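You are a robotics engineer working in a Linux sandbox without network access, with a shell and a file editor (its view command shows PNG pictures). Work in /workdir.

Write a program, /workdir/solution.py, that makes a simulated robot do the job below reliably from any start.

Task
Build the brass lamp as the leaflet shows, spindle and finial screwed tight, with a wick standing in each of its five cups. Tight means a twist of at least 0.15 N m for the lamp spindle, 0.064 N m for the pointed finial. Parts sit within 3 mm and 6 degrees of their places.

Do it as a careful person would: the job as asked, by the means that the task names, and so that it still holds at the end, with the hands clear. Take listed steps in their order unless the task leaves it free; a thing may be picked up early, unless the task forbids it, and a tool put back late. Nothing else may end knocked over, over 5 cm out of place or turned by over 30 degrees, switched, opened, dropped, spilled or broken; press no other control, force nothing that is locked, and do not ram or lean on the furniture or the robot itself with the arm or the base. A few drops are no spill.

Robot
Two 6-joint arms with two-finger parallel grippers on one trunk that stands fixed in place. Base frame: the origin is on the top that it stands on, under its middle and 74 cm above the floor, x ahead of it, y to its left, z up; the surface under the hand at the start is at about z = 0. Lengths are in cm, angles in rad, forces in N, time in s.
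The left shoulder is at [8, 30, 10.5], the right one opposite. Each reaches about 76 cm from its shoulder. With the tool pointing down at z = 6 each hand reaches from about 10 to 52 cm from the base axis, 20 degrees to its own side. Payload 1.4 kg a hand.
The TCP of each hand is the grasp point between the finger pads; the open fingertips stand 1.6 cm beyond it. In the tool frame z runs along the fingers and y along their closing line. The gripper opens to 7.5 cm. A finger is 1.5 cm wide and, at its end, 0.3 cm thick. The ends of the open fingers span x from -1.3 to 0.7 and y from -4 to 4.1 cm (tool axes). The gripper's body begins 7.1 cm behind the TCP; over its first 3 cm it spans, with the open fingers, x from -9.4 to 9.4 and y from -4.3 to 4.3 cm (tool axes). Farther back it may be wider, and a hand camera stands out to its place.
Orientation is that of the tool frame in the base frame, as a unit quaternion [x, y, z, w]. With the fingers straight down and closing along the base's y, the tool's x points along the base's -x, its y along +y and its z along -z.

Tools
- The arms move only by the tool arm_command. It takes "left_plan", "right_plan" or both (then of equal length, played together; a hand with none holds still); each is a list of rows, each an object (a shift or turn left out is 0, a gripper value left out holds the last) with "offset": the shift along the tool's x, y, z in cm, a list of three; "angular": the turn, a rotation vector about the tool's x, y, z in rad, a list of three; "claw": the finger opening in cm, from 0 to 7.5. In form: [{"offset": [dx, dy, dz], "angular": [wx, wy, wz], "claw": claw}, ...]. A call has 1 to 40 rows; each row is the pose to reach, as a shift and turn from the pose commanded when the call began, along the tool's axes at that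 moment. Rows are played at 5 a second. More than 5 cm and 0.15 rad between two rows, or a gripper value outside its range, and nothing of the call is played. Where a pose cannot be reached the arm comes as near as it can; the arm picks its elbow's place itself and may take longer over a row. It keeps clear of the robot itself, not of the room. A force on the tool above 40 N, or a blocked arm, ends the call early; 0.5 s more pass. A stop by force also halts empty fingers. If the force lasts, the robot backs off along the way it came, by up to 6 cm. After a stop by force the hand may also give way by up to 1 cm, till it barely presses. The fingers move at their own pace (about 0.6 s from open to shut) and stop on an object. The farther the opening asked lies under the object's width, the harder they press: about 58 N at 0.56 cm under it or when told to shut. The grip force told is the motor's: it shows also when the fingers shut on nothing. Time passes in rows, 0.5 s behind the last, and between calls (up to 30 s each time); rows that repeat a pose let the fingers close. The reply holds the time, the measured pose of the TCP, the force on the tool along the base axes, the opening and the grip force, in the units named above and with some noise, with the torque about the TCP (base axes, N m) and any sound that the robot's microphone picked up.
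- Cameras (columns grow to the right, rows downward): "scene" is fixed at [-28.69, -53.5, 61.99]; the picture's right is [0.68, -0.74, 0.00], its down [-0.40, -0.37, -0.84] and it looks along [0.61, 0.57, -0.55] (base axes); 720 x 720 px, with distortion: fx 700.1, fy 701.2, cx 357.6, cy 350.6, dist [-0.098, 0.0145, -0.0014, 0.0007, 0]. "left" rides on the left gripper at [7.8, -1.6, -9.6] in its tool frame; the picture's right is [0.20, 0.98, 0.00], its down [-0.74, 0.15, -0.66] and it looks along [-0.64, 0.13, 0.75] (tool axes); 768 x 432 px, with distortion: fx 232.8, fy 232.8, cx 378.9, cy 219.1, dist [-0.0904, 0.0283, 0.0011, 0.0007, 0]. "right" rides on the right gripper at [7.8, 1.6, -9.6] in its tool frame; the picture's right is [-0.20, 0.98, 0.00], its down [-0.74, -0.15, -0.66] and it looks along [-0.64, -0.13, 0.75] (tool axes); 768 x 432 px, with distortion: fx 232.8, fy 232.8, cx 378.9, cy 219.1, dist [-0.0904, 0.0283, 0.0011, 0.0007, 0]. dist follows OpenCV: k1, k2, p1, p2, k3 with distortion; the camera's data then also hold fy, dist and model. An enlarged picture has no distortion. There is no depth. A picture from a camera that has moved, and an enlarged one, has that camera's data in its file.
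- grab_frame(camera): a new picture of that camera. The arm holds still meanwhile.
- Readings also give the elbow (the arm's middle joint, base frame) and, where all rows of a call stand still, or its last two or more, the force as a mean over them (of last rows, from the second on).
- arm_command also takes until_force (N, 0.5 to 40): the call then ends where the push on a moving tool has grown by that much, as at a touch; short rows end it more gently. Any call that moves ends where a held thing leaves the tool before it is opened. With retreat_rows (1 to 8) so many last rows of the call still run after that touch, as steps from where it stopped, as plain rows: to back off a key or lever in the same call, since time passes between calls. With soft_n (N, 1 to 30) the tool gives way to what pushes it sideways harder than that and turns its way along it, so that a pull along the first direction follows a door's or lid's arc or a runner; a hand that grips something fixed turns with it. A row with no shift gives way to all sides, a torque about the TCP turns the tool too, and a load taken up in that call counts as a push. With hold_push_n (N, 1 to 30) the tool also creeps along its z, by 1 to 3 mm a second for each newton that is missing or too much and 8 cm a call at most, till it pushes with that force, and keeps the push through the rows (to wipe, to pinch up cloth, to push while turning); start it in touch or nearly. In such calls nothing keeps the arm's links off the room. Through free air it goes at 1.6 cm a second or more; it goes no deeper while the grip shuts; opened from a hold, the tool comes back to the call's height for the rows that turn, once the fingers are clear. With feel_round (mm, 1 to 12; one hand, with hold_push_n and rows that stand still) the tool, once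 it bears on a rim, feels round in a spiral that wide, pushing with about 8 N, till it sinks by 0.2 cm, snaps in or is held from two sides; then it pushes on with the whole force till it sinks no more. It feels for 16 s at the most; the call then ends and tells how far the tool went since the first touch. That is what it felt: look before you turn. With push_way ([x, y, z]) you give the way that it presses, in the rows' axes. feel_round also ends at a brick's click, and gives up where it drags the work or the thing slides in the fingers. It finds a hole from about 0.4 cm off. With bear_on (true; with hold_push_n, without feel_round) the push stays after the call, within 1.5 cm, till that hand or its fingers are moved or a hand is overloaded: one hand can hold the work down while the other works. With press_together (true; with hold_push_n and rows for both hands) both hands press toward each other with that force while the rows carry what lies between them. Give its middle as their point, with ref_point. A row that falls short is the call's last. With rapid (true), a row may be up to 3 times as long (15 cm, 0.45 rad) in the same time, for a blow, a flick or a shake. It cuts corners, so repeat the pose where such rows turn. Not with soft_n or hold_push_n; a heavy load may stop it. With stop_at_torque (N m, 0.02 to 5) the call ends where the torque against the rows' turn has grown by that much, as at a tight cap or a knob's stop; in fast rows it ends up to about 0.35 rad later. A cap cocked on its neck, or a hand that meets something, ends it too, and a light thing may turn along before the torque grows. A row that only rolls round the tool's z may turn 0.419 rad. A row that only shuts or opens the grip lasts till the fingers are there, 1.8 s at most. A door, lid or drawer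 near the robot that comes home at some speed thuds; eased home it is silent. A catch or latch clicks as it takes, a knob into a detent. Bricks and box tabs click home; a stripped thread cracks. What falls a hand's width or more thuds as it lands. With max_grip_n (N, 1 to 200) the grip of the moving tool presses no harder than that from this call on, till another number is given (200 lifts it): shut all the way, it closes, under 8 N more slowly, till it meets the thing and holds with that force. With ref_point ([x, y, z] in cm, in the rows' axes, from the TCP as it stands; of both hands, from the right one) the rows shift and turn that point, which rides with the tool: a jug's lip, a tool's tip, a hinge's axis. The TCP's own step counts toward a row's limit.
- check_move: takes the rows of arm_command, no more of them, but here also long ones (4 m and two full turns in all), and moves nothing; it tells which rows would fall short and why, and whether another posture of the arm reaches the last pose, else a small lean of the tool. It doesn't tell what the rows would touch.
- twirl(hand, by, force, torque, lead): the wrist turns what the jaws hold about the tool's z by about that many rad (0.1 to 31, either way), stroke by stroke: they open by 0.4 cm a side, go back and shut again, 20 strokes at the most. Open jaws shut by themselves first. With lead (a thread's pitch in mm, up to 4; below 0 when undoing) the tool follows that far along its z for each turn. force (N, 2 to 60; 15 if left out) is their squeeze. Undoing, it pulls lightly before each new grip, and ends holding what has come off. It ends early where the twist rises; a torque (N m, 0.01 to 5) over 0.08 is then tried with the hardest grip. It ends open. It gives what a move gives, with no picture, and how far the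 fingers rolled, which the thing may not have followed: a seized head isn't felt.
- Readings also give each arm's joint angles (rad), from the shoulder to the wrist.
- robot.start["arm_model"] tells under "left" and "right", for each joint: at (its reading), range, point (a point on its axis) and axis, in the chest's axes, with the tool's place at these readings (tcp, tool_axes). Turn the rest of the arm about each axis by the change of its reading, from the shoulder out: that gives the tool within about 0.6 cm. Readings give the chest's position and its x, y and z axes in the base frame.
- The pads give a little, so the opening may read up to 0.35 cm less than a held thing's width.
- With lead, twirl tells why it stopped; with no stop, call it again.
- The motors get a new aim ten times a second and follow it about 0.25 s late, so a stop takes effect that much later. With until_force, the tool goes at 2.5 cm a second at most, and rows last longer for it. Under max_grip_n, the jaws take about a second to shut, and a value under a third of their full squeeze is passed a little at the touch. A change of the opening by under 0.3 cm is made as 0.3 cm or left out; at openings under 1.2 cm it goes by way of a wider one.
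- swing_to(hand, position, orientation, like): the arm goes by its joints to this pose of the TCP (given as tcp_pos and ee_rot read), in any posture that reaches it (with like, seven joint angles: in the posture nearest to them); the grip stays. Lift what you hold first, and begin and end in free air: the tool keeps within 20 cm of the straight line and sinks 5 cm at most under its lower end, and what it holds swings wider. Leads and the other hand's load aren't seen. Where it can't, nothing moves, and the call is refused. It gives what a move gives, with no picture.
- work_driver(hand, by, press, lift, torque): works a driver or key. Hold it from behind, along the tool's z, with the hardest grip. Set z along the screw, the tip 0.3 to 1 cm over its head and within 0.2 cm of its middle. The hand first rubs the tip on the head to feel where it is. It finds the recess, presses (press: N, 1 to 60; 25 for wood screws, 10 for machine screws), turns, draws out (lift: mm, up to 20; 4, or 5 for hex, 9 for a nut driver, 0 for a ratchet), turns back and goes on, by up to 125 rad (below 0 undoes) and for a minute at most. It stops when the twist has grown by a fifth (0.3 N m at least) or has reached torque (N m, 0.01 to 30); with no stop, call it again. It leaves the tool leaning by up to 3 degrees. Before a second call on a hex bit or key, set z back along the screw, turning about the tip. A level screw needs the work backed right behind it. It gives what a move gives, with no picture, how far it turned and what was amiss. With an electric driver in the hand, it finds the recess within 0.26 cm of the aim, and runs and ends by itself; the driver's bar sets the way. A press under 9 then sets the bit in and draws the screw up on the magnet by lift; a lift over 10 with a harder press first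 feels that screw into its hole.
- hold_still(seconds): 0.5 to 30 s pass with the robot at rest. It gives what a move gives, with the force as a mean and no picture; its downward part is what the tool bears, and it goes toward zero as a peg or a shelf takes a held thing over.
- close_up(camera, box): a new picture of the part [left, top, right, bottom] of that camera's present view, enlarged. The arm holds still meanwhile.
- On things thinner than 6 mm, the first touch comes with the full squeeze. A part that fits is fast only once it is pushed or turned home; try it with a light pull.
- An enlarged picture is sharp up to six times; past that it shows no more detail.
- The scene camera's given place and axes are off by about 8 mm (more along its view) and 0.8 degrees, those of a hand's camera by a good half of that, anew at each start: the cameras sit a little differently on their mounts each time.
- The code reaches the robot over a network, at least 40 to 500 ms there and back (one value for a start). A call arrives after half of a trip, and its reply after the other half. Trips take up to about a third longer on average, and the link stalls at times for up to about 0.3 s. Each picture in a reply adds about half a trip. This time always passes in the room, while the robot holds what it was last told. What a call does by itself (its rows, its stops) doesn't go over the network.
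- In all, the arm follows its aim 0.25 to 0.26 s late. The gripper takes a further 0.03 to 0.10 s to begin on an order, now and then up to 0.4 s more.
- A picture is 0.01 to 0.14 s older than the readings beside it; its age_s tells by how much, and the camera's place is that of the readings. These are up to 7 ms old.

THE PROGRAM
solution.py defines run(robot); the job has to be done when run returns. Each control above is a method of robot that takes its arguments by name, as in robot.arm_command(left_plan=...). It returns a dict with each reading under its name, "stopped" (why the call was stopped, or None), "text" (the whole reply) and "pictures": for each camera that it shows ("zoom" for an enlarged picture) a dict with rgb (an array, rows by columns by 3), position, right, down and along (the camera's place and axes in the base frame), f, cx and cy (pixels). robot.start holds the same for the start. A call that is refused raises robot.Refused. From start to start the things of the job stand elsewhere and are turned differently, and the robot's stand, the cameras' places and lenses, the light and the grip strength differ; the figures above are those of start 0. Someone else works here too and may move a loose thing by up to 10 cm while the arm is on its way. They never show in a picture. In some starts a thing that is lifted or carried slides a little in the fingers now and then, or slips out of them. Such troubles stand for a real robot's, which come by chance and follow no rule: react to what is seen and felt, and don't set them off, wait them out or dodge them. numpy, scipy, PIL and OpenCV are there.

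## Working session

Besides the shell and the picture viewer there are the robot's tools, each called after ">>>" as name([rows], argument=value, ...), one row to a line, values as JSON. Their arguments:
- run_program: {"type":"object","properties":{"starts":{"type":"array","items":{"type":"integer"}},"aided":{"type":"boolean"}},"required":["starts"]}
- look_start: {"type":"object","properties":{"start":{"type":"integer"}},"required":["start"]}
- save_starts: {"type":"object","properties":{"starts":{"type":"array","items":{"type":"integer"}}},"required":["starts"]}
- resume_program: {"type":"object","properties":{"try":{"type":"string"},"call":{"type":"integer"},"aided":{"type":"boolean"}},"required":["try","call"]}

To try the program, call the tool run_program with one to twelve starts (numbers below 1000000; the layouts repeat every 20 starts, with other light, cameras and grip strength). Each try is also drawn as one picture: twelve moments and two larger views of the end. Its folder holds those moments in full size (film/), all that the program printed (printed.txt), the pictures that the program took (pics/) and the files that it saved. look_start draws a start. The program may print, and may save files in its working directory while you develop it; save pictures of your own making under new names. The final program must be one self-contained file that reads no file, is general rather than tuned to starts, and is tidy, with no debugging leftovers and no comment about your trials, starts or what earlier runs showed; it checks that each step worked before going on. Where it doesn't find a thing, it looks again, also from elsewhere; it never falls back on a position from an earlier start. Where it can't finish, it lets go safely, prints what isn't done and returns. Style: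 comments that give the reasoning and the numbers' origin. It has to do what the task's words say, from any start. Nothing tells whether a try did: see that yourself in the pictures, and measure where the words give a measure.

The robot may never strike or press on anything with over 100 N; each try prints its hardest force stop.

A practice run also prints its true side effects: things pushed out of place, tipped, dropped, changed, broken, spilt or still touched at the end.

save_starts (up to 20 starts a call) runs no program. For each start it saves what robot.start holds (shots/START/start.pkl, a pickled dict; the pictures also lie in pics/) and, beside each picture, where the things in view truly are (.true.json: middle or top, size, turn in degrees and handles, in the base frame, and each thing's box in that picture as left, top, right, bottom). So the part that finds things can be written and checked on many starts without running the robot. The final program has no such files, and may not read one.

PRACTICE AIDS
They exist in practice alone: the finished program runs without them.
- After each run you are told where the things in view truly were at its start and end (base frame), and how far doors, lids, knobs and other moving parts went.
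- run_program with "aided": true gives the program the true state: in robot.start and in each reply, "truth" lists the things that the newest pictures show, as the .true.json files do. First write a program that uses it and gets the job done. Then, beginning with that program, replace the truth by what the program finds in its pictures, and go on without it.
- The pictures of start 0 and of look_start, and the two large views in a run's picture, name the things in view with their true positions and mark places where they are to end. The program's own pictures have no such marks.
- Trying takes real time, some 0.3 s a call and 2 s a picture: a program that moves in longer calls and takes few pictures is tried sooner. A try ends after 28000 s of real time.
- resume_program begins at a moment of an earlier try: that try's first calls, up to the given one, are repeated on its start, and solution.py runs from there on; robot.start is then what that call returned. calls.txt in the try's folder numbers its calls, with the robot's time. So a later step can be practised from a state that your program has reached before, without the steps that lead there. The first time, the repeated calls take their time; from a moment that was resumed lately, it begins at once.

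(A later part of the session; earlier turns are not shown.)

```bash
cd /workdir; cat src/20_arm.py src/25_room.py
```

```text
# --------------------------------------------------------------------------- the arms
JOINTS = [0, 1, 3, 4, 5, 6]  # the third of the seven listed joints has no range
DOWN = np.diag([-1.0, 1.0, -1.0])  # the tool pointing down, fingers closing along the base's y


def tool_axes(heading, tilt):
    """The tool leaning out of the vertical by tilt toward heading, its closing line level."""
    return rot([0, 0, heading]) @ rot([0, -tilt, 0]) @ DOWN


def heading_of(T):
    return float(np.arctan2(-T[0, 1], T[1, 1]))


def tilt_of(T):
    return float(np.arctan2(-T[2, 0], -T[2, 2]))


def wrap(angle):
    return (angle + np.pi) % (2 * np.pi) - np.pi


def nearest_rotation(matrix):
    u, _, vt = np.linalg.svd(np.asarray(matrix, float))
    return u @ vt


def camera_frame(picture):
    return frame(picture["position"], nearest_rotation(np.c_[picture["right"], picture["down"], picture["along"]]))


class Arm:
    """One arm's kinematics. 'Told' poses are those of the readings and commands. The true pose
    differs by fixed errors of the joints, of the base and of the camera's mount (self.errors, found
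    from pictures at the start), and by a little sag of each joint under the arm's weight."""

    # Expected size of the errors: joint offsets (the waist's is part of the base's), the camera's
    # shift and turn on its mount, the base's shift and turn, and the share by which the sag differs.
    SPREAD = np.r_[1e-4, [0.04] * 5, [0.35] * 3, [0.007] * 3, [1.0] * 3, [0.02] * 3, 0.5]
    WEIGHTS = np.array([1.4, 1.0, 0.45, 0.4, 0.6]) * 0.098  # links, in N m per cm of lever
    SAG = np.radians([0.0, 0.045, 0.1, 0.3, 1.2, 0.3])  # per N m; fitted to camera poses

    def __init__(self, side, start):
        model = start["arm_model"][side]
        chest = np.array(start["chest position"], float)
        self.side = side
        self.sign = 1.0 if side == "left" else -1.0
        self.at = np.array(model["at"])[JOINTS]
        self.range = np.array(model["range"])[JOINTS]
        self.range[4] += (0.15, -0.15)  # at the ends of this joint's range the wrist is singular
        self.points = np.array(model["point"])[JOINTS] + chest
        axes = np.array(model["axis"])[JOINTS]
        self.axes = axes / np.linalg.norm(axes, axis=1)[:, None]
        self.home = frame(np.array(model["tcp"]) + chest, nearest_rotation(np.array(model["tool_axes"]).T))
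        self.told_mount = inverse(self.home) @ camera_frame(start["pictures"][side])
        self.errors = np.zeros(len(self.SPREAD))
        self.base = np.r_[self.points[0, :2], 0.0]
        self.take(start)
        self.aim = self.home.copy()  # the told pose last commanded
        self.meant = self.at.copy()  # the joint angles that this command was to give
        self.bias = np.zeros(6)  # how far commands lead the joints, to make up for a load

    def take(self, reply):
        side = self.side
        self.told = frame(reply[side + "_tcp_pos"], Rotation.from_quat(reply[side + "_ee_rot"]).as_matrix())
        coarse = np.array(reply[side + "_joint angles"])[JOINTS]  # the pose is told more finely than these
        fine = self.solve(self.told, coarse)
        self.q = coarse if fine is None else fine
        self.gap = reply[side + "_finger_gap"]
        self.force = np.array(reply.get(side + "_mean force", reply[side + "_force"]))
        self.torque = np.array(reply[side + "_wrist_torque"])

    def chain(self, q):
        """The tool's pose, and each joint's axis and a point on it."""
        R, t, axes, points = np.eye(3), np.zeros(3), [], []
        for axis, point, angle in zip(self.axes, self.points, q - self.at):
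            axes.append(R @ axis)
            points.append(R @ point + t)
            step = rot(axis * angle)
            t, R = t + R @ (point - step @ point), R @ step
        return frame(t, R) @ self.home, np.array(axes), np.array(points)

    def solve(self, T, q=None):
        """Joint angles of a told pose, with no regard to their ranges; None if out of reach."""
        if q is None:
            out = T[:3, 3] - 15 * T[:3, 2] - self.base
            q = np.array([np.arctan2(out[1], max(out[0], 3.0)) * self.axes[0, 2], 0.0, 1.7, 0.9, np.pi / 2, 0.0])
        for _ in range(40):
            now, axes, points = self.chain(q)
            error = np.r_[T[:3, 3] - now[:3, 3], 20 * cv2.Rodrigues(T[:3, :3] @ now[:3, :3].T)[0].ravel()]
            if norm(error) < 2e-3:
                return q
            J = np.c_[np.cross(axes, now[:3, 3] - points), 20 * axes].T
            step = np.linalg.solve(J.T @ J + 0.05 * np.eye(6), J.T @ error)
            q = q + step * min(1.0, 0.5 / np.abs(step).max())
        return None

    def sag(self, q):
        T, axes, p = self.chain(q)
        middles = np.array([(p[1] + p[2]) / 2, (p[2] + p[3]) / 2, p[4], p[5], apply(T, [-4, 0, -10])])
        moments = [self.WEIGHTS[j - 1:] @ (middles[j - 1:] - p[j]) for j in range(1, 6)]
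        return self.SAG * np.r_[0, np.sum(axes[1:] * np.cross(moments, -UP), 1)]

    def footing(self, errors):
        return shifted(turned(np.eye(4), errors[15:18], self.base), errors[12:15])

    def true_pose(self, q, errors=None, sag=None):
        errors = self.errors if errors is None else errors
        sag = self.sag(q) if sag is None else sag
        return self.footing(errors) @ self.chain(q + errors[:6] + sag * (1 + errors[18]))[0]

    def joints_for(self, T, near=None):
        """The told joint angles that put the tool truly at T; None if out of reach."""
        q = self.solve(inverse(self.footing(self.errors)) @ T, near)
        return None if q is None else q - self.errors[:6] - self.sag(q) * (1 + self.errors[18])

    def spare(self, q):
        """The least distance of joint angles to the ends of their ranges. The elbow is straight at 0.3,
        and near there its turning hardly moves the hand, so that distance counts for little."""
        return -1.0 if q is None else min((q - self.range[:, 0]).min(), (self.range[:, 1] - q).min(), (q[2] - 0.3) / 8)

    def mount(self, errors=None):
        return self.told_mount @ nudge((self.errors if errors is None else errors)[6:12])

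    @property
    def pose(self):
        return self.true_pose(self.q)

    @property
    def goal(self):
        return self.true_pose(self.meant)

    def bearing(self, point):
        return float(np.arctan2(point[1] - self.base[1], point[0] - self.base[0]))
# --------------------------------------------------------------------------- keeping clear
SPARE = 0.05  # rad that a joint keeps from its end, so that corrections have room
LEVERS = np.array([45.0, 45.0, 40.0, 28.0, 20.0, 12.0])  # cm that the hand moves for a rad of each joint


def hand_balls(arm, gap):
    """Balls (x, y, z, radius) in tool axes that cover the fingers, the body and the camera."""
    balls = []
    for z in (1.55, 0.9, 0.2, -0.5, -1.2, -2.0, -3.0, -4.0, -5.0, -6.0, -7.0):
        x0, x1, inner, outer = (np.interp(-z, -FINGER[:, 0], FINGER[:, k]) for k in range(1, 5))
        for w in np.linspace(0, 1, int((x1 - x0) / 1.1) + 2):
            for y in (inner, outer * w + min(outer, inner + 0.8) * (1 - w)):
                balls += [(x0 + w * (x1 - x0), side * (gap / 2 + y), z, 0.0) for side in (-1, 1)]
    half = max(4.3, gap / 2 + 3.5)
    balls += [(x, y, -7.4, 1.0) for x in np.linspace(-8.4, -0.3, 8) for y in np.linspace(1 - half, half - 1, 9)]
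    balls += [(-4.4, 0, -11.5, 4.2), (-4.4, 0, -15.0, 3.6)]
    lens = arm.told_mount[:3, 3] - 1.2 * arm.told_mount[:3, 2]
    balls += [(*lens, 2.1)] + [(x, lens[1], -11.0, 1.2) for x in (1.0, 3.0, 5.0)]
    return np.array(balls)


def link_balls(arm, q):
    """Balls along the upper arm (the first five), the forearm and the wrist."""
    p = arm.chain(q + arm.errors[:6])[2] + arm.errors[12:15]
    w = np.linspace(0, 1, 5)[:, None]
    return np.c_[np.vstack([p[1] + w * (p[2] - p[1]), p[2] + w * (p[3] - p[2]), p[4]]), np.full(11, 4.0)]


def moved_balls(T, balls):
    return np.c_[apply(T, balls[:, :3]), balls[:, 3]]


def ball_gap(a, b):
    return float((cdist(a[:, :3], b[:, :3]) - a[:, 3:] - b[:, 3]).min())


class Space:
    """The room as one arm has to reckon with it: upright cylinders round the solids of things, the
    trays, the table, the leaflet (posed at the middle of its lower edge, 42 cm wide and leaning back
    by 20 degrees) and the other arm."""

    def __init__(self, arm, other, things, trays, leaflet, gap, load=None):
        self.arm, self.trays, self.leaflet = arm, trays, leaflet
        self.hand = hand_balls(arm, gap)
        if load is not None:
            self.hand = np.vstack([self.hand, np.c_[load[::3], np.zeros(len(load[::3]))]])
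        self.other = np.vstack([link_balls(other, other.q), moved_balls(other.pose, hand_balls(other, other.gap)[::2])])
        # The arms' bases, and the trunk's post between them.
        columns = [(*a.base[:2], 4.5, 0.0, 13.0) for a in (arm, other)] + [(0.0, 0.0, 6.0, 0.0, 20.0)]
        for thing in things:
            for solid in thing.shape.solids:
                p = apply(thing.pose, solid)
                middle = (p.min(0) + p.max(0))[:2] / 2
                columns.append((*middle, np.linalg.norm(p[:, :2] - middle, axis=1).max(), p[:, 2].min(), p[:, 2].max()))
        self.columns = np.array(columns)

    def clearance(self, T, q):
        """The least distance from the arm, with its tool at T, to anything."""
        hand, links = moved_balls(T, self.hand), link_balls(self.arm, q)
        balls = np.vstack([hand, links[5:]])
        z, c = balls[:, 2], self.columns
        beside = cdist(balls[:, :2], c[:, :2]) - c[:, 2]
        over = np.maximum(c[:, 3] - z[:, None], z[:, None] - c[:, 4])
        away = np.where((beside > 0) & (over > 0), np.hypot(beside, over), np.maximum(beside, over)).min(1)
        local = apply(inverse(self.leaflet), balls[:, :3])
        away = np.minimum(np.minimum(away, z), np.maximum(0.34 * z - 0.94 * local[:, 0], np.abs(local[:, 1]) - 21.0) - 0.5)
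        for tray in self.trays:
            local = apply(inverse(tray.pose), balls[:, :3])
            outside = (np.abs(local[:, :2]) - TRAY_HALF).max(1)
            away = np.minimum(away, np.hypot(np.maximum(outside, 0), z - TRAY_FLOOR))
            away = np.minimum(away, np.hypot(np.maximum(np.abs(outside + 0.4) - 0.4, 0), np.maximum(z - TRAY_RIM, 0)))
        return min(float((away - balls[:, 3]).min()), ball_gap(balls, self.other) - 0.5, ball_gap(hand, links[:5]))

    def least(self, poses, near=None):
        """The least clearance over tool poses; -1 if the arm cannot take one of them."""
        least = np.inf
        for T in poses:
            near = self.arm.joints_for(T, near)
            if self.arm.spare(near) < SPARE:
                return -1.0
            least = min(least, self.clearance(T, near))
        return least

    def routes(self, start, goal, chance, margin=2.0):
        """Free ways between two sets of joint angles, the plainest first. Going by the joints keeps
        them within their ranges, which a straight line of the tool does not."""
        arm = self.arm
        ends = [arm.true_pose(q) for q in (start, goal)]
        tight = [min(0.8 * self.clearance(T, q), self.clearance(T, q) - 0.1) for T, q in zip(ends, (start, goal))]

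        def length(*way):
            return np.linalg.norm(np.diff(way, axis=0) * LEVERS, axis=1).sum()

        def clear(q):
            """Near an end that is itself close to something, less than the margin has to do."""
            T = arm.true_pose(q, sag=0.0)
            return self.clearance(T, q) >= min([margin] + [t + 0.2 * norm(T[:3, 3] - E[:3, 3]) - 0.3 for t, E in zip(tight, ends)])

        def steps(a, b):
            return list(np.linspace(a, b, int(np.abs((b - a) * LEVERS).sum() / 1.5) + 3)[1:])

        def free(a, b):
            along = steps(a, b)
            return all(clear(q) for first in range(7) for q in along[first::7])

        def over(E, spread):
            """A posture somewhere above a pose, turned toward the arm's own direction."""
            p = E[:3, 3] + spread * np.r_[chance.normal(0, 5, 2), chance.uniform(2, 22)]
            heading = heading_of(E) + chance.uniform(0, 1) * min(spread, 1) * wrap(arm.bearing(p) - heading_of(E))
            q = arm.joints_for(frame(np.minimum(p, [99, 99, 34]), tool_axes(heading, tilt_of(E) + chance.normal(0, 0.15 * spread))))
            return None if q is None else np.clip(q, arm.range[:, 0] + 2 * SPARE, arm.range[:, 1] - 2 * SPARE)

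        def shortened(way):
            if len(way) < 3:
                return way
            return way[:1] + shortened(way[next((k for k in range(len(way) - 1, 1, -1) if free(way[0], way[k])), 1):])

        if free(start, goal):
            yield [start, goal]
        firsts, lasts = ([q for q in (over(E, chance.uniform(0.3, 1)) for _ in range(16)) if q is not None] for E in ends)
        firsts, lasts = [q for q in firsts if free(start, q)], [q for q in lasts if free(q, goal)]
        ways = [([start, a, goal], (a, goal)) for a in firsts] + [([start, b, goal], (start, b)) for b in lasts]
        ways += [([start, a, b, goal], (a, b)) for a in firsts for b in lasts]
        for way, untested in sorted(ways, key=lambda way: length(*way[0]))[:60]:
            if free(*untested):
                yield way
        # Last, two trees of free ways grow from the ends toward random postures till they meet.
        trees = [[start]] + [[start, a] for a in firsts], [[goal]] + [[goal, b] for b in lasts]
        for turn in range(300):
            aim, tips = over(ends[turn % 2], chance.uniform(0.2, 2.5)), []
            for tree in () if aim is None else trees[::1 if turn % 4 < 2 else -1]:
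                way = min(tree, key=lambda way: length(way[-1], aim))
                reached = list(itertools.takewhile(clear, steps(way[-1], aim)))
                if len(reached) < 3:
                    break
                met, aim = norm(reached[-1] - aim) < 1e-9, reached[-1]
                tree.append(way + [aim])
                tips.append(tree[-1])
                if met and len(tips) == 2:
                    out, back = tips if tips[0][0] is start else tips[::-1]
                    yield shortened(out + back[-2::-1])
```

```bash
cd /workdir; cat src/30_motion.py src/40_bench.py
```

```text
# --------------------------------------------------------------------------- moving and looking
TURN_SPEED = 0.55  # rad/s; a row may turn by 0.15 rad, and STICK takes up the rest
STICK = np.array([1.0, 1.5, 1.5, 7.5, 8.5, 10.0]) / 1000  # rad by which friction keeps each joint behind its command


class Trouble(Exception):
    """A step did not work."""


class Stopped(Trouble):
    """A move ended before its goal."""


def between(A, B, w):
    """The pose a share w of the way from A to B: a straight line, turning evenly about the vertical."""
    turn = wrap(heading_of(B) - heading_of(A))
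    rest = rotvec(rot([0, 0, -turn]) @ B[:3, :3] @ A[:3, :3].T)
    return frame(A[:3, 3] + w * (B[:3, 3] - A[:3, 3]), rot([0, 0, w * turn]) @ rot(w * rest) @ A[:3, :3])


def paced(poses, speed):
    """For each row (5 a second) along the given poses, easing in and out: its leg and its share of that."""
    legs = [max(norm(B[:3, 3] - A[:3, 3]) / speed, norm(rotvec(B[:3, :3] @ A[:3, :3].T)) / TURN_SPEED, 1e-6)
            for A, B in zip(poses, poses[1:])]
    ends = np.r_[0, np.cumsum(legs)]
    count = int(np.ceil(ends[-1] * 5)) + (2 if ends[-1] > 0.4 else 0)
    pace = np.minimum(np.minimum(np.arange(1, count + 1), np.arange(count, 0, -1)) / 3, 1)
    for t in np.cumsum(pace) / pace.sum() * ends[-1]:
        k = min(np.searchsorted(ends, t) - 1, len(legs) - 1)
        yield k, (t - ends[k]) / legs[k]


def spaced(poses, speed):
    return [between(poses[k], poses[k + 1], w) for k, w in paced(poses, speed)]


class Body:
    """The robot's calls, in true poses."""

    def __init__(self, robot):
        self.robot = robot
        self.left, self.right = Arm("left", robot.start), Arm("right", robot.start)

    def call(self, name, **arguments):
        reply = getattr(self.robot, name)(**arguments)
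        if "left_tcp_pos" in reply:
            self.left.take(reply)
            self.right.take(reply)
        return reply

    def other(self, arm):
        return self.right if arm is self.left else self.left

    @staticmethod
    def rows(start, told):
        rows, last = [], np.zeros(3)
        for T in told:
            step = inverse(start) @ T
            turn = rotvec(step[:3, :3])
            if norm(turn - last) > 4.0:  # past half a turn the vector has jumped to the other way round
                turn *= 1 - 2 * np.pi / max(norm(turn), 1e-9)
            rows.append({"offset": step[:3, 3].tolist(), "angular": turn.tolist()})
            last = turn
        return rows

    def in_reach(self, arm, postures):
        """Asks the robot whether it can go through these joint angles; it knows its own bulk best."""
        picks = np.unique(np.linspace(0, len(postures) - 1, 40).round().astype(int))
        rows = self.rows(arm.aim, [arm.chain(postures[k])[0] for k in picks])
        return "fall short" not in self.call("check_move", **{arm.side + "_plan": rows})["text"]

    def postures(self, arm, poses, q=None):
        found, q = [], arm.q if q is None else q
        for T in poses:
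            q = arm.joints_for(T, q)
            if arm.spare(q) < 0:
                raise Trouble("the %s arm cannot reach %s" % (arm.side, T[:3, 3].round(1)))
            found.append(q)
        return found

    def play(self, arm, postures, **options):
        """Runs through joint angles, a row each. Each joint's command leads it by what friction takes.
        Once the joints are there that lead is dropped, so that they have no cause to creep on."""
        way, last, commands = np.zeros(6), arm.meant, []
        for q in postures:
            way, last = np.clip(way + (q - last) / 0.002, -1, 1), q
            commands.append(q + arm.bias + way * STICK)
        commands = np.clip(commands + commands[-1:] * 2 + [last + arm.bias], arm.range[:, 0] + 0.01, arm.range[:, 1] - 0.01)
        told = [arm.chain(q)[0] for q in commands]
        while told:
            rows = list(itertools.takewhile(lambda row: norm(row["angular"]) < 2.8, self.rows(arm.aim, told[:40])))
            reply = self.call("arm_command", **{arm.side + "_plan": rows}, **options)
            if reply["stopped"] or "out of reach" in reply["text"]:
                arm.aim, arm.meant, arm.bias = arm.told.copy(), arm.q, np.zeros(6)
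                raise Stopped(reply["stopped"] or "the %s arm fell short" % arm.side)
            arm.aim, told = told[len(rows) - 1], told[len(rows):]
        arm.meant = last

    def move(self, arm, *poses, speed=10.0, **options):
        """Straight lines of the tool."""
        self.play(arm, self.postures(arm, spaced([arm.goal] + list(poses), speed)), **options)

    def withdraw(self, arm, *shifts):
        """Shifts the hand along a line of points, as far as its joints go."""
        postures, q = [], arm.q
        for T in spaced([arm.goal] + [shifted(arm.goal, shift) for shift in shifts], 5.0):
            q = arm.joints_for(T, q)
            if arm.spare(q) < 0.01:
                break
            postures.append(q)
        if postures:
            self.play(arm, postures)

    def follow(self, arm, way):
        """Straight lines of the joints. False, with nothing moved, if the robot is in its own way."""
        fine = np.vstack([np.linspace(a, b, 12, endpoint=False) for a, b in zip(way, way[1:])] + [way[-1]])
        postures = [fine[k] + w * (fine[k + 1] - fine[k]) for k, w in paced([arm.chain(q)[0] for q in fine], 20.0)]
        if not self.in_reach(arm, postures):
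            return False
        self.play(arm, postures)
        return True

    def correct(self, arm, target):
        """Goes to a pose, making up for what the joints have fallen short so far. For free air only."""
        arm.bias, arm.meant = np.clip(arm.bias + arm.meant - arm.q, -0.08, 0.08), arm.q
        self.move(arm, target, speed=4.0)

    def steer(self, arm, point, place, make_up=False):
        """Takes a point that rides with the tool to a place nearby, by the three big joints alone.
        They repeat to half a millimetre, whereas the wrist's friction is worth two or three."""
        T, axes, pivots = arm.chain(arm.meant)
        rates, now = np.cross(axes[:3], apply(T, point) - pivots[:3]).T, apply(arm.goal, point)
        if make_up:
            arm.bias = arm.bias + np.r_[np.linalg.solve(rates, now - apply(arm.pose, point)), 0, 0, 0]
        step, rows = np.r_[np.linalg.solve(rates, place - now), 0, 0, 0], int(norm(place - now) / 0.3) + 1
        self.play(arm, [arm.meant + step * (k + 1) / rows for k in range(rows)])

    def trim(self, arm, point, place, within=0.07):
        """Steers a point till the readings have it at a place. For free air only."""
        for _ in range(4):
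            if norm(apply(arm.pose, point) - place) < within:
                break
            self.steer(arm, point, place, True)

    def jaws(self, arm, opening, force=None):
        options = {} if force is None else {"max_grip_n": force}
        return self.call("arm_command", **{arm.side + "_plan": [{"claw": float(opening)}] * 2}, **options)

    def look(self, arm, points=None, margin=0.5):
        """A picture of a hand's camera: the whole, or enlarged round points with a margin in cm."""
        if points is None:
            picture = self.call("grab_frame", camera=arm.side)["pictures"][arm.side]
        else:
            wide = View(self.robot.start["pictures"][arm.side], arm.pose @ arm.mount())
            uv = np.clip(wide.project(points), 0, wide.size)
            pad = margin * wide.f[0] / norm(np.mean(points, 0) - wide.pose[:3, 3])
            # A sixth of the picture is the smallest box that still gains detail.
            half = wide.size / 2 * np.clip(((np.ptp(uv, axis=0) + 2 * pad) / wide.size).max(), 1 / 6, 0.95)
            middle = np.clip((uv.min(0) + uv.max(0)) / 2, half, wide.size - half)
            box = [int(v) for v in np.r_[middle - half, middle + half]]
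            picture = self.call("close_up", camera=arm.side, box=box)["pictures"]["zoom"]
        return self.view(arm, picture)

    def view(self, arm, picture):
        q = arm.solve(camera_frame(picture) @ inverse(arm.told_mount), arm.q)
        view = View(picture, arm.true_pose(q) @ arm.mount())
        other = self.other(arm)
        view.arm, view.q, view.gap, view.tool = arm, q, arm.gap, arm.true_pose(q)
        view.blinds = [(gripper(arm.gap), inverse(arm.mount())), (gripper(other.gap, 0.12), inverse(view.pose) @ other.pose)]
        return view
# --------------------------------------------------------------------------- what stands where, and ways round it
def box_points(place, radius, low, high):
    return np.array([[x, y, z] for x in (-radius, radius) for y in (-radius, radius) for z in (low, high)]) + place


def flat(heading):
    return np.array([np.cos(heading), np.sin(heading), 0.0])


class Bench(Body):
    """Keeps what is known of the room, and takes the arms through it."""

    def __init__(self, robot):
        super().__init__(robot)
        self.trays, self.loose, self.built = [], [], []  # built: what is on the lamp, posed in the foot's frame
        self.foot, self.leaflet, self.worker = None, None, None
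        self.chance = np.random.default_rng(0)
        for arm in (self.left, self.right):
            arm.held = None  # a Thing posed in the tool's frame
            arm.watching = False
            arm.rest = frame(arm.base + 19 * flat(0.5 * arm.sign) + 21 * UP, tool_axes(0.4 * arm.sign, 0.55))

    def lamp(self):
        return [Thing(FOOT, self.foot), Thing(rod(self.seat()), self.foot)] + [Thing(t.shape, self.foot @ t.pose) for t in self.built]

    def seat(self):
        """The height at which the next part comes to rest on the lamp."""
        return FOOT.height + sum(t.shape.rise for t in self.built if t.shape is not WICK)

    def space(self, arm, gap=None, without=None, loaded=True):
        things = [t for t in self.loose + self.lamp() if t is not without]
        load = arm.held.points if loaded and arm.held else None
        return Space(arm, self.other(arm), things, self.trays, self.leaflet, arm.gap if gap is None else gap, load)

    def travel(self, arm, goal, first_call=True):
        """Takes a hand to a pose by a free way. If there is none, an idle other arm makes room."""
        end, other = self.postures(arm, [goal], arm.joints_for(goal))[0], self.other(arm)
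        arm.watching = False
        for way in itertools.islice(self.space(arm).routes(arm.meant, end, self.chance), 10):
            if self.follow(arm, way):
                return
        if first_call and not other.held and norm(other.goal[:3, 3] - other.rest[:3, 3]) > 0.5:
            self.travel(other, other.rest, False)
            return self.travel(arm, goal, False)
        raise Trouble("the %s arm finds no way to %s" % (arm.side, goal[:3, 3].round(1)))

    def park(self, arm):
        if norm(arm.goal[:3, 3] - arm.rest[:3, 3]) > 0.5:
            self.travel(arm, arm.rest)

    def viewpoints(self, arm, points, distances, heights, wish, keep_from=None, tilts=(0.35, 1.2)):
        """Free poses, best first by wish(pose), from which the camera sees the points past
        its own fingers. keep_from: balls that the arm is to leave room for."""
        chance, middle, mount, space = self.chance, points.mean(0), arm.mount(), self.space(arm)
        lens = View(self.robot.start["pictures"][arm.side], None)
        blinds = [hull(flatten(apply(inverse(mount), solid)))[1:] for solid in gripper(arm.gap, 0.3).solids]
        found = []
        for _ in range(1500):
            way = arm.bearing(middle) + chance.uniform(-1.4, 1.4)
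            eye = middle * [1, 1, 0] - chance.uniform(*distances) * flat(way) + chance.uniform(*heights) * UP
            axes = tool_axes(way + chance.uniform(-0.9, 0.9), chance.uniform(*tilts))
            T = frame(eye - axes @ mount[:3, 3], axes)
            seen = apply(inverse(T @ mount), points)
            xy = flatten(seen)
            if seen[:, 2].min() > 5 and np.abs(xy).max() < 1.4 and lens.holds(lens.pixels(xy), 12).all() \
                    and all((xy @ a.T - b).max(1).min() > 0 for a, b in blinds):
                found.append((wish(T), T))
        for _, T in sorted(found, key=lambda pair: -pair[0]):
            q = arm.joints_for(T)
            if arm.spare(q) < 2 * SPARE or space.clearance(T, q) < 2.5:
                continue
            if keep_from is None or ball_gap(np.vstack([moved_balls(T, space.hand), link_balls(arm, q)]), keep_from) > 4.0:
                yield T

    def go_to_first(self, arm, poses):
        for T, _ in zip(poses, range(8)):
            try:
                return self.travel(arm, T)
            except Stopped:
                raise
            except Trouble:
                continue
        raise Trouble("the %s arm finds no place to look from" % arm.side)
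```

```bash
cd /workdir; cat src/50_survey.py
```

```text
# --------------------------------------------------------------------------- the table seen from above
CELL = 0.4
TABLE = np.stack(np.meshgrid(np.arange(4, 64, CELL), np.arange(-62, 62, CELL), indexing="ij"), -1)


def redness(logs):
    """0 to 1. The tray scores 0.3 (where it shines) to 0.7 on the RED weights, wood and greys about 0."""
    return np.clip((logs @ np.array(RED) - 0.12) / 0.16, 0, 1)


def brassiness(logs):
    """0 to 1. Green exceeds blue by 0.8 or more in brass and 0.4 in wood, but wood is redder. A
    highlight is as white as cotton, and brighter."""
    r, g, b = np.moveaxis(logs, -1, 0)
    return np.clip(np.maximum((np.maximum(g - b - 0.25, 2.0 * g - r - b) - 0.25) / 0.2, (g - 5.45) / 0.1), 0, 1)


def paleness(logs):
    """0 to 1: cotton and paper have nearly as much blue as red, the tray and the wood 0.6 or less."""
    r, _, b = np.moveaxis(logs, -1, 0)
    return np.clip((b - r + 0.5) / 0.2, 0, 1) * np.clip((b - 3.9) / 0.3, 0, 1)


def from_above(views, z, measure, quantile=0.5):
    """What the views agree that the plane at height z looks like; NaN where none shows it."""
    points = np.c_[TABLE.reshape(-1, 2), np.full(TABLE[..., 0].size, z)]
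    layers = np.full((len(views), len(points)), np.nan)
    for layer, view in zip(layers, views):
        seen = apply(inverse(view.pose), points)
        near = np.flatnonzero(np.linalg.norm(seen, axis=1) < 3.0 * (view.pose[2, 3] - z))  # no grazing looks
        near = near[view.shows(seen[near], view.blinds[:2], 0.3)]
        uv = view.pixels(flatten(seen[near])).round().astype(int)
        layer[near] = measure(np.log(view.smooth[uv[:, 1], uv[:, 0]] + 12))
    count = np.isfinite(layers).sum(0)
    layers.sort(0)
    return layers[(np.maximum(count - 1, 0) * quantile).round().astype(int), np.arange(len(points))].reshape(TABLE.shape[:2])


def best_match(chart, pattern, yaws):
    """The pose at which pattern(x, y), +1 where the chart should be 1 and -1 where 0, agrees best
    with it, and the share of the pattern that does."""
    x, y = np.meshgrid(*[np.arange(-60, 61) * CELL] * 2, indexing="ij")
    best, pose = -np.inf, None
    for yaw in yaws:
        kernel = pattern(x * np.cos(yaw) + y * np.sin(yaw), y * np.cos(yaw) - x * np.sin(yaw)).astype(float)
        score = cv2.filter2D(np.nan_to_num(2 * chart - 1), -1, kernel / np.abs(kernel).sum(), borderType=cv2.BORDER_CONSTANT)
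        if score.max() > best:
            best, pose = score.max(), frame([*TABLE.reshape(-1, 2)[score.argmax()], 0], rot(yaw * UP))
    return pose, best


def off_tray(tray, xy):
    """How far beyond a tray's edge points lie; below 0 on it."""
    return (np.abs((xy - tray.place[:2]) @ tray.pose[:2, :2]) - TRAY_HALF).max(-1)


def tray_pattern(x, y):
    beyond = np.maximum(np.abs(x) - TRAY_HALF[0], np.abs(y) - TRAY_HALF[1])
    return np.where(beyond < 0, 1, -1) * (np.abs(beyond) < 3)


def leaflet_pattern(x, y):
    """The 42 cm wide lower edge of the leaflet: wood before it, paper behind."""
    return np.sign(x) * (np.abs(x) < 1.5) * (np.abs(y) < 21)


def foot_pattern(x, y):
    r = np.hypot(x, y)
    return np.where(r < FOOT.radius, 1, -1) * (r < 1.4 * FOOT.radius)


def trays_only(view):
    """The view with nothing in it but filled red patches, so that no edge but a tray's can be found."""
    red = cv2.morphologyEx((redness(np.log(view.smooth + 12)) > 0.5).astype(np.uint8), cv2.MORPH_OPEN, np.ones((3, 3)))
    plain = copy.copy(view)
    plain.smooth = np.full_like(view.smooth, 100)
    for patch in cv2.findContours(red, cv2.RETR_EXTERNAL, cv2.CHAIN_APPROX_SIMPLE)[0]:
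        if cv2.contourArea(patch) > 1500:
            cv2.fillConvexPoly(plain.smooth, cv2.convexHull(patch), (200, 50, 50))
    return plain


def blobs(chart):
    """Middles and radii of the round patches of a chart."""
    inside = cv2.morphologyEx((np.nan_to_num(chart) > 0.5).astype(np.uint8), cv2.MORPH_CLOSE, np.ones((2, 2)))
    depth = cv2.distanceTransform(inside, cv2.DIST_L2, 5) * CELL
    found = []
    while len(found) < 30 and depth.max() > 0.5:
        place, radius = TABLE.reshape(-1, 2)[depth.argmax()], float(depth.max())
        away = np.linalg.norm(TABLE - place, axis=2)
        found.append((TABLE[(away < radius) & (depth > 0.7 * radius)].mean(0), radius))
        depth[away < 1.25 * radius + 0.6] = 0
    return found


# --------------------------------------------------------------------------- finding the things and the arms' errors
# The first looks are taken blind, so they only draw the hand back toward its own shoulder and keep it
# well over the trays: cm ahead of the arm's base, outward and up, then heading (outward) and tilt.
FIRST_LOOKS = [(27, 0, 15, 0.0, 0.2), (28, 5, 17, -1.2, 0.3), (17, 3, 17, -0.8, 0.42), (14, 0, 14, 0.0, 0.25), (19, 2, 15, 0.6, 0.22), (18, 0, 21, -0.2, 0.55)]


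def ways_up(kind, fallen):
    """The turns from which to start fitting a part."""
    ways = []
    for angle in kind.leans() if fallen else [0.0]:
        yaws = np.arange(0, 360, 24) if 0.1 < angle < 3.0 else (0, 18, 36, 54) if kind is OIL_DISH else (0,)
        ways += [rot(np.radians(yaw) * UP) @ rot([0, angle, 0]) for yaw in yaws]
    return ways


class Survey(Bench):
    def floor_at(self, xy):
        return np.array([*xy, TRAY_FLOOR if any(off_tray(tray, xy) < 0 for tray in self.trays) else 0.0])

    def refresh(self, views):
        """Gives the views the poses and blinds that follow from what is known now."""
        things = self.loose + (self.lamp() if self.foot is not None else [])
        for view in views:
            view.tool = view.arm.true_pose(view.q)
            view.pose = view.tool @ view.arm.mount()
            view.blinds = view.blinds[:2] + [(t.shape, inverse(view.pose) @ t.pose) for t in things]

    def calibrate(self, views, groups, reaches, own_fingers=True):
        """Fits the arms' errors and the places of things together, such that all outlines agree with
        all views. The things of a group move as one. The known sizes and the level table fix the
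        scale and the horizon; the fingers' outlines tell the camera's mount from the wrist's errors."""
        arms = [arm for arm in (self.left, self.right) if any(view.arm is arm for view in views)]
        size = len(Arm.SPREAD)
        self.refresh(views)
        sags = [view.arm.sag(view.q) for view in views]
        pairs = [(v, g, t) for v, view in enumerate(views) for g, group in enumerate(groups) for t in group
                 if norm(t.place - view.pose[:3, 3]) < 0.25 * view.f[0] * min(t.shape.bound, 1.2) ** 0.5
                 and len(outline(t.shape, inverse(view.pose) @ t.pose, view, 40)[0])]
        gripping = [view for view in views if own_fingers and view.gap > 2.4]
        sights = [(views[v], t.shape) for v, _, t in pairs] + [(bare(view), Shape(fingers(view.gap)[:3] + fingers(view.gap)[5:8], DARK)) for view in gripping]

        def moves(x):
            return [shifted(turned(np.eye(4), m[2] * UP, group[0].place), [m[0], m[1], 0])
                    for m, group in zip(x[size * len(arms):].reshape(-1, 3), groups)]

        def poses(x):
            errors = {arm: x[k * size:(k + 1) * size] for k, arm in enumerate(arms)}
            mounts = {arm: arm.mount(errors[arm]) for arm in arms}
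            cameras = [inverse(view.arm.true_pose(view.q, errors[view.arm], sag) @ mounts[view.arm]) for view, sag in zip(views, sags)]
            moved = moves(x)
            return [cameras[v] @ moved[g] @ t.pose for v, g, t in pairs] + [inverse(mounts[view.arm]) for view in gripping]
        rest = np.zeros(3 * len(groups))
        fit = Fit(sights, poses, np.r_[np.zeros(size * len(arms)), rest], np.r_[np.tile(Arm.SPREAD, len(arms)), np.tile([3.0, 3.0, 0.2], len(groups))],
                  reaches, x=np.r_[np.ravel([arm.errors for arm in arms]), rest], count=100)
        for k, arm in enumerate(arms):
            arm.errors = fit.x[k * size:(k + 1) * size]
        for group, move in zip(groups, moves(fit.x)):
            for thing in group:
                thing.pose = move @ thing.pose
        self.refresh(views)
        return fit

    def find_tray(self, views):
        pose, agreement = best_match(from_above(views, TRAY_RIM, redness), tray_pattern, np.radians(np.arange(-90, 90, 4)))
        if agreement < 0.25:
            raise Trouble("no tray is seen under the %s hand" % views[0].arm.side)
        tray = Thing(TRAY, pose)
        self.calibrate([trays_only(view) for view in views], [[tray]], (50, 35, 25, 15, 10, 6), own_fingers=False)
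        self.refresh(views)
        self.trays.append(tray)

    def find_foot(self, views):
        chart = from_above(views, 0.6, brassiness)
        for tray in self.trays:
            chart[off_tray(tray, TABLE) < 0] = 0
        chart[np.abs(TABLE[..., 1]) > 45] = 0  # both arms must reach it
        self.foot, agreement = best_match(chart, foot_pattern, [0.0])
        if agreement < 0.4:
            raise Trouble("the lamp's foot is not seen")

    def find_leaflet(self, views):
        chart = from_above(views, 0.0, paleness)
        chart[TABLE[..., 0] < min(tray.place[0] for tray in self.trays)] = 0
        self.leaflet, agreement = best_match(chart, leaflet_pattern, np.radians(np.arange(-24, 25, 1.5)))
        if agreement < 0.4:
            raise Trouble("the leaflet is not seen")

    def fit_part(self, views, kind, place, starts, give=0.0):
        """The best pose for a part that rests near a place, turned about as one of starts says, and the
        share of its outlines that the views bear out. give: 1 if it may lean on something."""
        middle = place + kind.centre
        views = [v for v in views if v.shows(apply(inverse(v.pose), [middle]), v.blinds[:2])[0]]
        views = sorted(views, key=lambda v: norm(v.pose[:3, 3] - middle) / v.f[0])[:5]
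        cameras, best = [inverse(v.pose) for v in views], (0.0, None)
        scale = max([v.f[0] / norm(v.pose[:3, 3] - middle) for v in views] + [0]) / 10
        for axes in starts if views else []:
            def pose(x):
                return kind.resting(place + x[:3], rot(x[3:]) @ axes)

            def poses(x):
                T = pose(x)
                return [C @ T for C in cameras]
            fit = Fit([(v, kind) for v in views], poses, np.zeros(6), np.array([1, 1, 0.15 * give, 0.1 * give, 0.1 * give, 0.25]) + 1e-4,
                      [max(int(reach * scale), 3) for reach in (7, 4, 2, 2)], count=60)
            if fit.share > best[0] + 0.02:
                best = fit.share, pose(fit.x)
            if best[0] > 0.85:
                break
        return best

    def find_parts(self, views, kinds, fallen=False):
        """Things of the given kinds, each at the patch that fits it best: upright on the trays or,
        if they may have fallen, anywhere and any way up."""
        free = np.min([off_tray(tray, TABLE) for tray in self.trays], 0) < (np.inf if fallen else 0)
        free &= (TABLE - self.leaflet[:2, 3]) @ self.leaflet[:2, 0] < -0.5
        for thing in self.loose + self.lamp()[:1]:
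            free &= np.linalg.norm(TABLE - thing.middle[:2], axis=2) > 0.9 * min(thing.shape.radius, FOOT.radius)
        spots = [(xy, radius, tint) for measure, z, tint in ((brassiness, 1.0, BRASS), (paleness, 0.9 if fallen else 1.3, COTTON))
                 for xy, radius in blobs(from_above(views, z, measure, 0.35) * free)]
        tried = {(kind, k): self.fit_part(views, kind, self.floor_at(xy), ways_up(kind, fallen), float(fallen))
                 for kind in set(kinds) for k, (xy, radius, tint) in enumerate(spots)
                 if np.allclose(kind.tint, tint) and -1.0 < min(kind.radius, 4.8) - radius < (2.2 if fallen else 1.7)}
        scores = np.array([[tried.get((kind, k), (0.0,))[0] for k in range(len(spots))] for kind in kinds]).reshape(len(kinds), -1)
        self.note("spots", [(xy.round(1).tolist(), round(r, 1)) for xy, r, _ in spots], scores if fallen else "")
        return [Thing(kinds[i], tried[kinds[i], k][1]) for i, k in zip(*linear_sum_assignment(-scores)) if scores[i, k] > 0.45]

    def adjust(self, views, reaches):
        lamp = self.lamp()
        fit = self.calibrate(views, [lamp] + [[t] for t in self.trays + self.loose], reaches)
        self.foot = lamp[0].pose
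        self.refresh(views)
        return fit

    def first_looks(self, arm, looks=FIRST_LOOKS):
        views = []
        for ahead, out, z, heading, tilt in looks:
            q = arm.joints_for(frame(arm.base + [ahead, out * arm.sign, z], tool_axes(heading * arm.sign, tilt)))
            if self.follow(arm, [arm.meant, q]):
                views.append(self.look(arm))
        return views

    def varied_looks(self, arm, targets, earlier):
        """For each target a whole and an enlarged picture, from the pose that is most unlike all earlier ones."""
        views = []
        for points in targets:
            def wish(T):
                others = [v.tool for v in earlier + views] or [arm.home]
                return min(norm(T[:3, 3] - U[:3, 3]) / 15 + norm(T[:3, :3] - U[:3, :3]) for U in others)
            try:
                self.go_to_first(arm, self.viewpoints(arm, points, (8, 26), (10, 26), wish, tilts=(0.1, 0.85)))
            except Stopped:
                raise
            except Trouble:
                continue
            views += [self.look(arm), self.look(arm, points, 2.0)]
        return views

    def survey(self):
        arms = self.left, self.right
        first = [self.first_looks(arm) for arm in arms]
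        views = first[0] + first[1]
        for own in first:
            self.find_tray(own)
        self.find_foot(views)
        self.find_leaflet(views)
        self.adjust(views, (14, 10, 6, 4, 3))
        self.find_leaflet(views)
        self.loose = self.find_parts(views, ALL_PARTS)
        self.adjust(views, (4, 3))
        for arm, tray, own in zip(arms, self.trays, first):
            self.jaws(arm, 3.5)
            lamp = box_points(self.foot[:3, 3], 4.5, 0, 5)
            quarters = [box_points(apply(tray.pose, [x, y, 0]), 4.0, 0.4, 2.5) for x in (-5, 5) for y in (-7, 7)]
            views += self.varied_looks(arm, quarters + [lamp] * 4, own)
            self.park(arm)
        self.adjust(views, (12, 8, 5, 4))
        self.loose = []
        self.refresh(views)
        self.loose = self.find_parts(views, ALL_PARTS)
        self.adjust(views, (5, 4, 3))

    def missing(self):
        kinds = list(ALL_PARTS)
        for thing in self.loose + self.built + [arm.held for arm in (self.left, self.right) if arm.held]:
            kinds.remove(thing.shape)
        return kinds

    def arms_for(self, point):
        """Both arms, the one whose base is nearer first."""
        return sorted((self.left, self.right), key=lambda arm: norm(arm.base[:2] - point[:2]))

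    def look_round(self, centre):
        """Looks at the table round a point from three sides, forgets what is gone and notes what has come."""
        views = []
        for arm in self.arms_for(centre):
            if len(views) < 4:
                self.jaws(arm, 3.5, 200)
                views += self.varied_looks(arm, [box_points(self.floor_at(centre[:2]), 5.5, 0, 2)] * 3, [])
        self.refresh(views)
        for thing in list(self.loose):
            if norm(thing.place[:2] - centre[:2]) < 14 and sum(v.shows(apply(inverse(v.pose), [thing.middle]), v.blinds[:2])[0] for v in views) >= 3:
                xy = apply(thing.pose, thing.shape.centre)[:2]
                support, pose = self.fit_part(views, thing.shape, self.floor_at(xy), [thing.pose[:3, :3]], float(lean(thing.pose) > 1))
                self.note("round", thing.shape.name, support)
                if support < 0.45:
                    self.loose.remove(thing)
                elif norm(pose[:2, 3] - thing.place[:2]) > 0.3:
                    thing.pose = pose
        self.refresh(views)
        if views and self.missing():
            found = self.find_parts(views, self.missing(), True)
            for t in found:
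                self.note("FOUND", t.shape.name, t.middle, lean(t.pose))
            self.loose += found
            self.refresh(views)
            self.shown(views, found)

    def search(self, hint=None):
        """Looks for all that is missing, beginning at hint, or else with the trays."""
        spots = [apply(tray.pose, [x, y, 0])[:2] for x in (-6, 6) for y in (-8, 8) for tray in self.trays]
        if hint is not None:
            rings = [hint[:2] + r * flat(a)[:2] for r, count in ((0, 1), (10, 5), (22, 9)) for a in np.arange(count) * 2 * np.pi / count]
            spots = [xy for xy in rings if xy[0] > 8 and (xy - self.leaflet[:2, 3]) @ self.leaflet[:2, 0] < 0] + spots
        for xy in spots:
            if not self.missing():
                break
            self.note("search", xy, [k.name for k in self.missing()])
            self.look_round(xy)


def bare(view):
    plain = copy.copy(view)
    plain.blinds = []
    return plain
```

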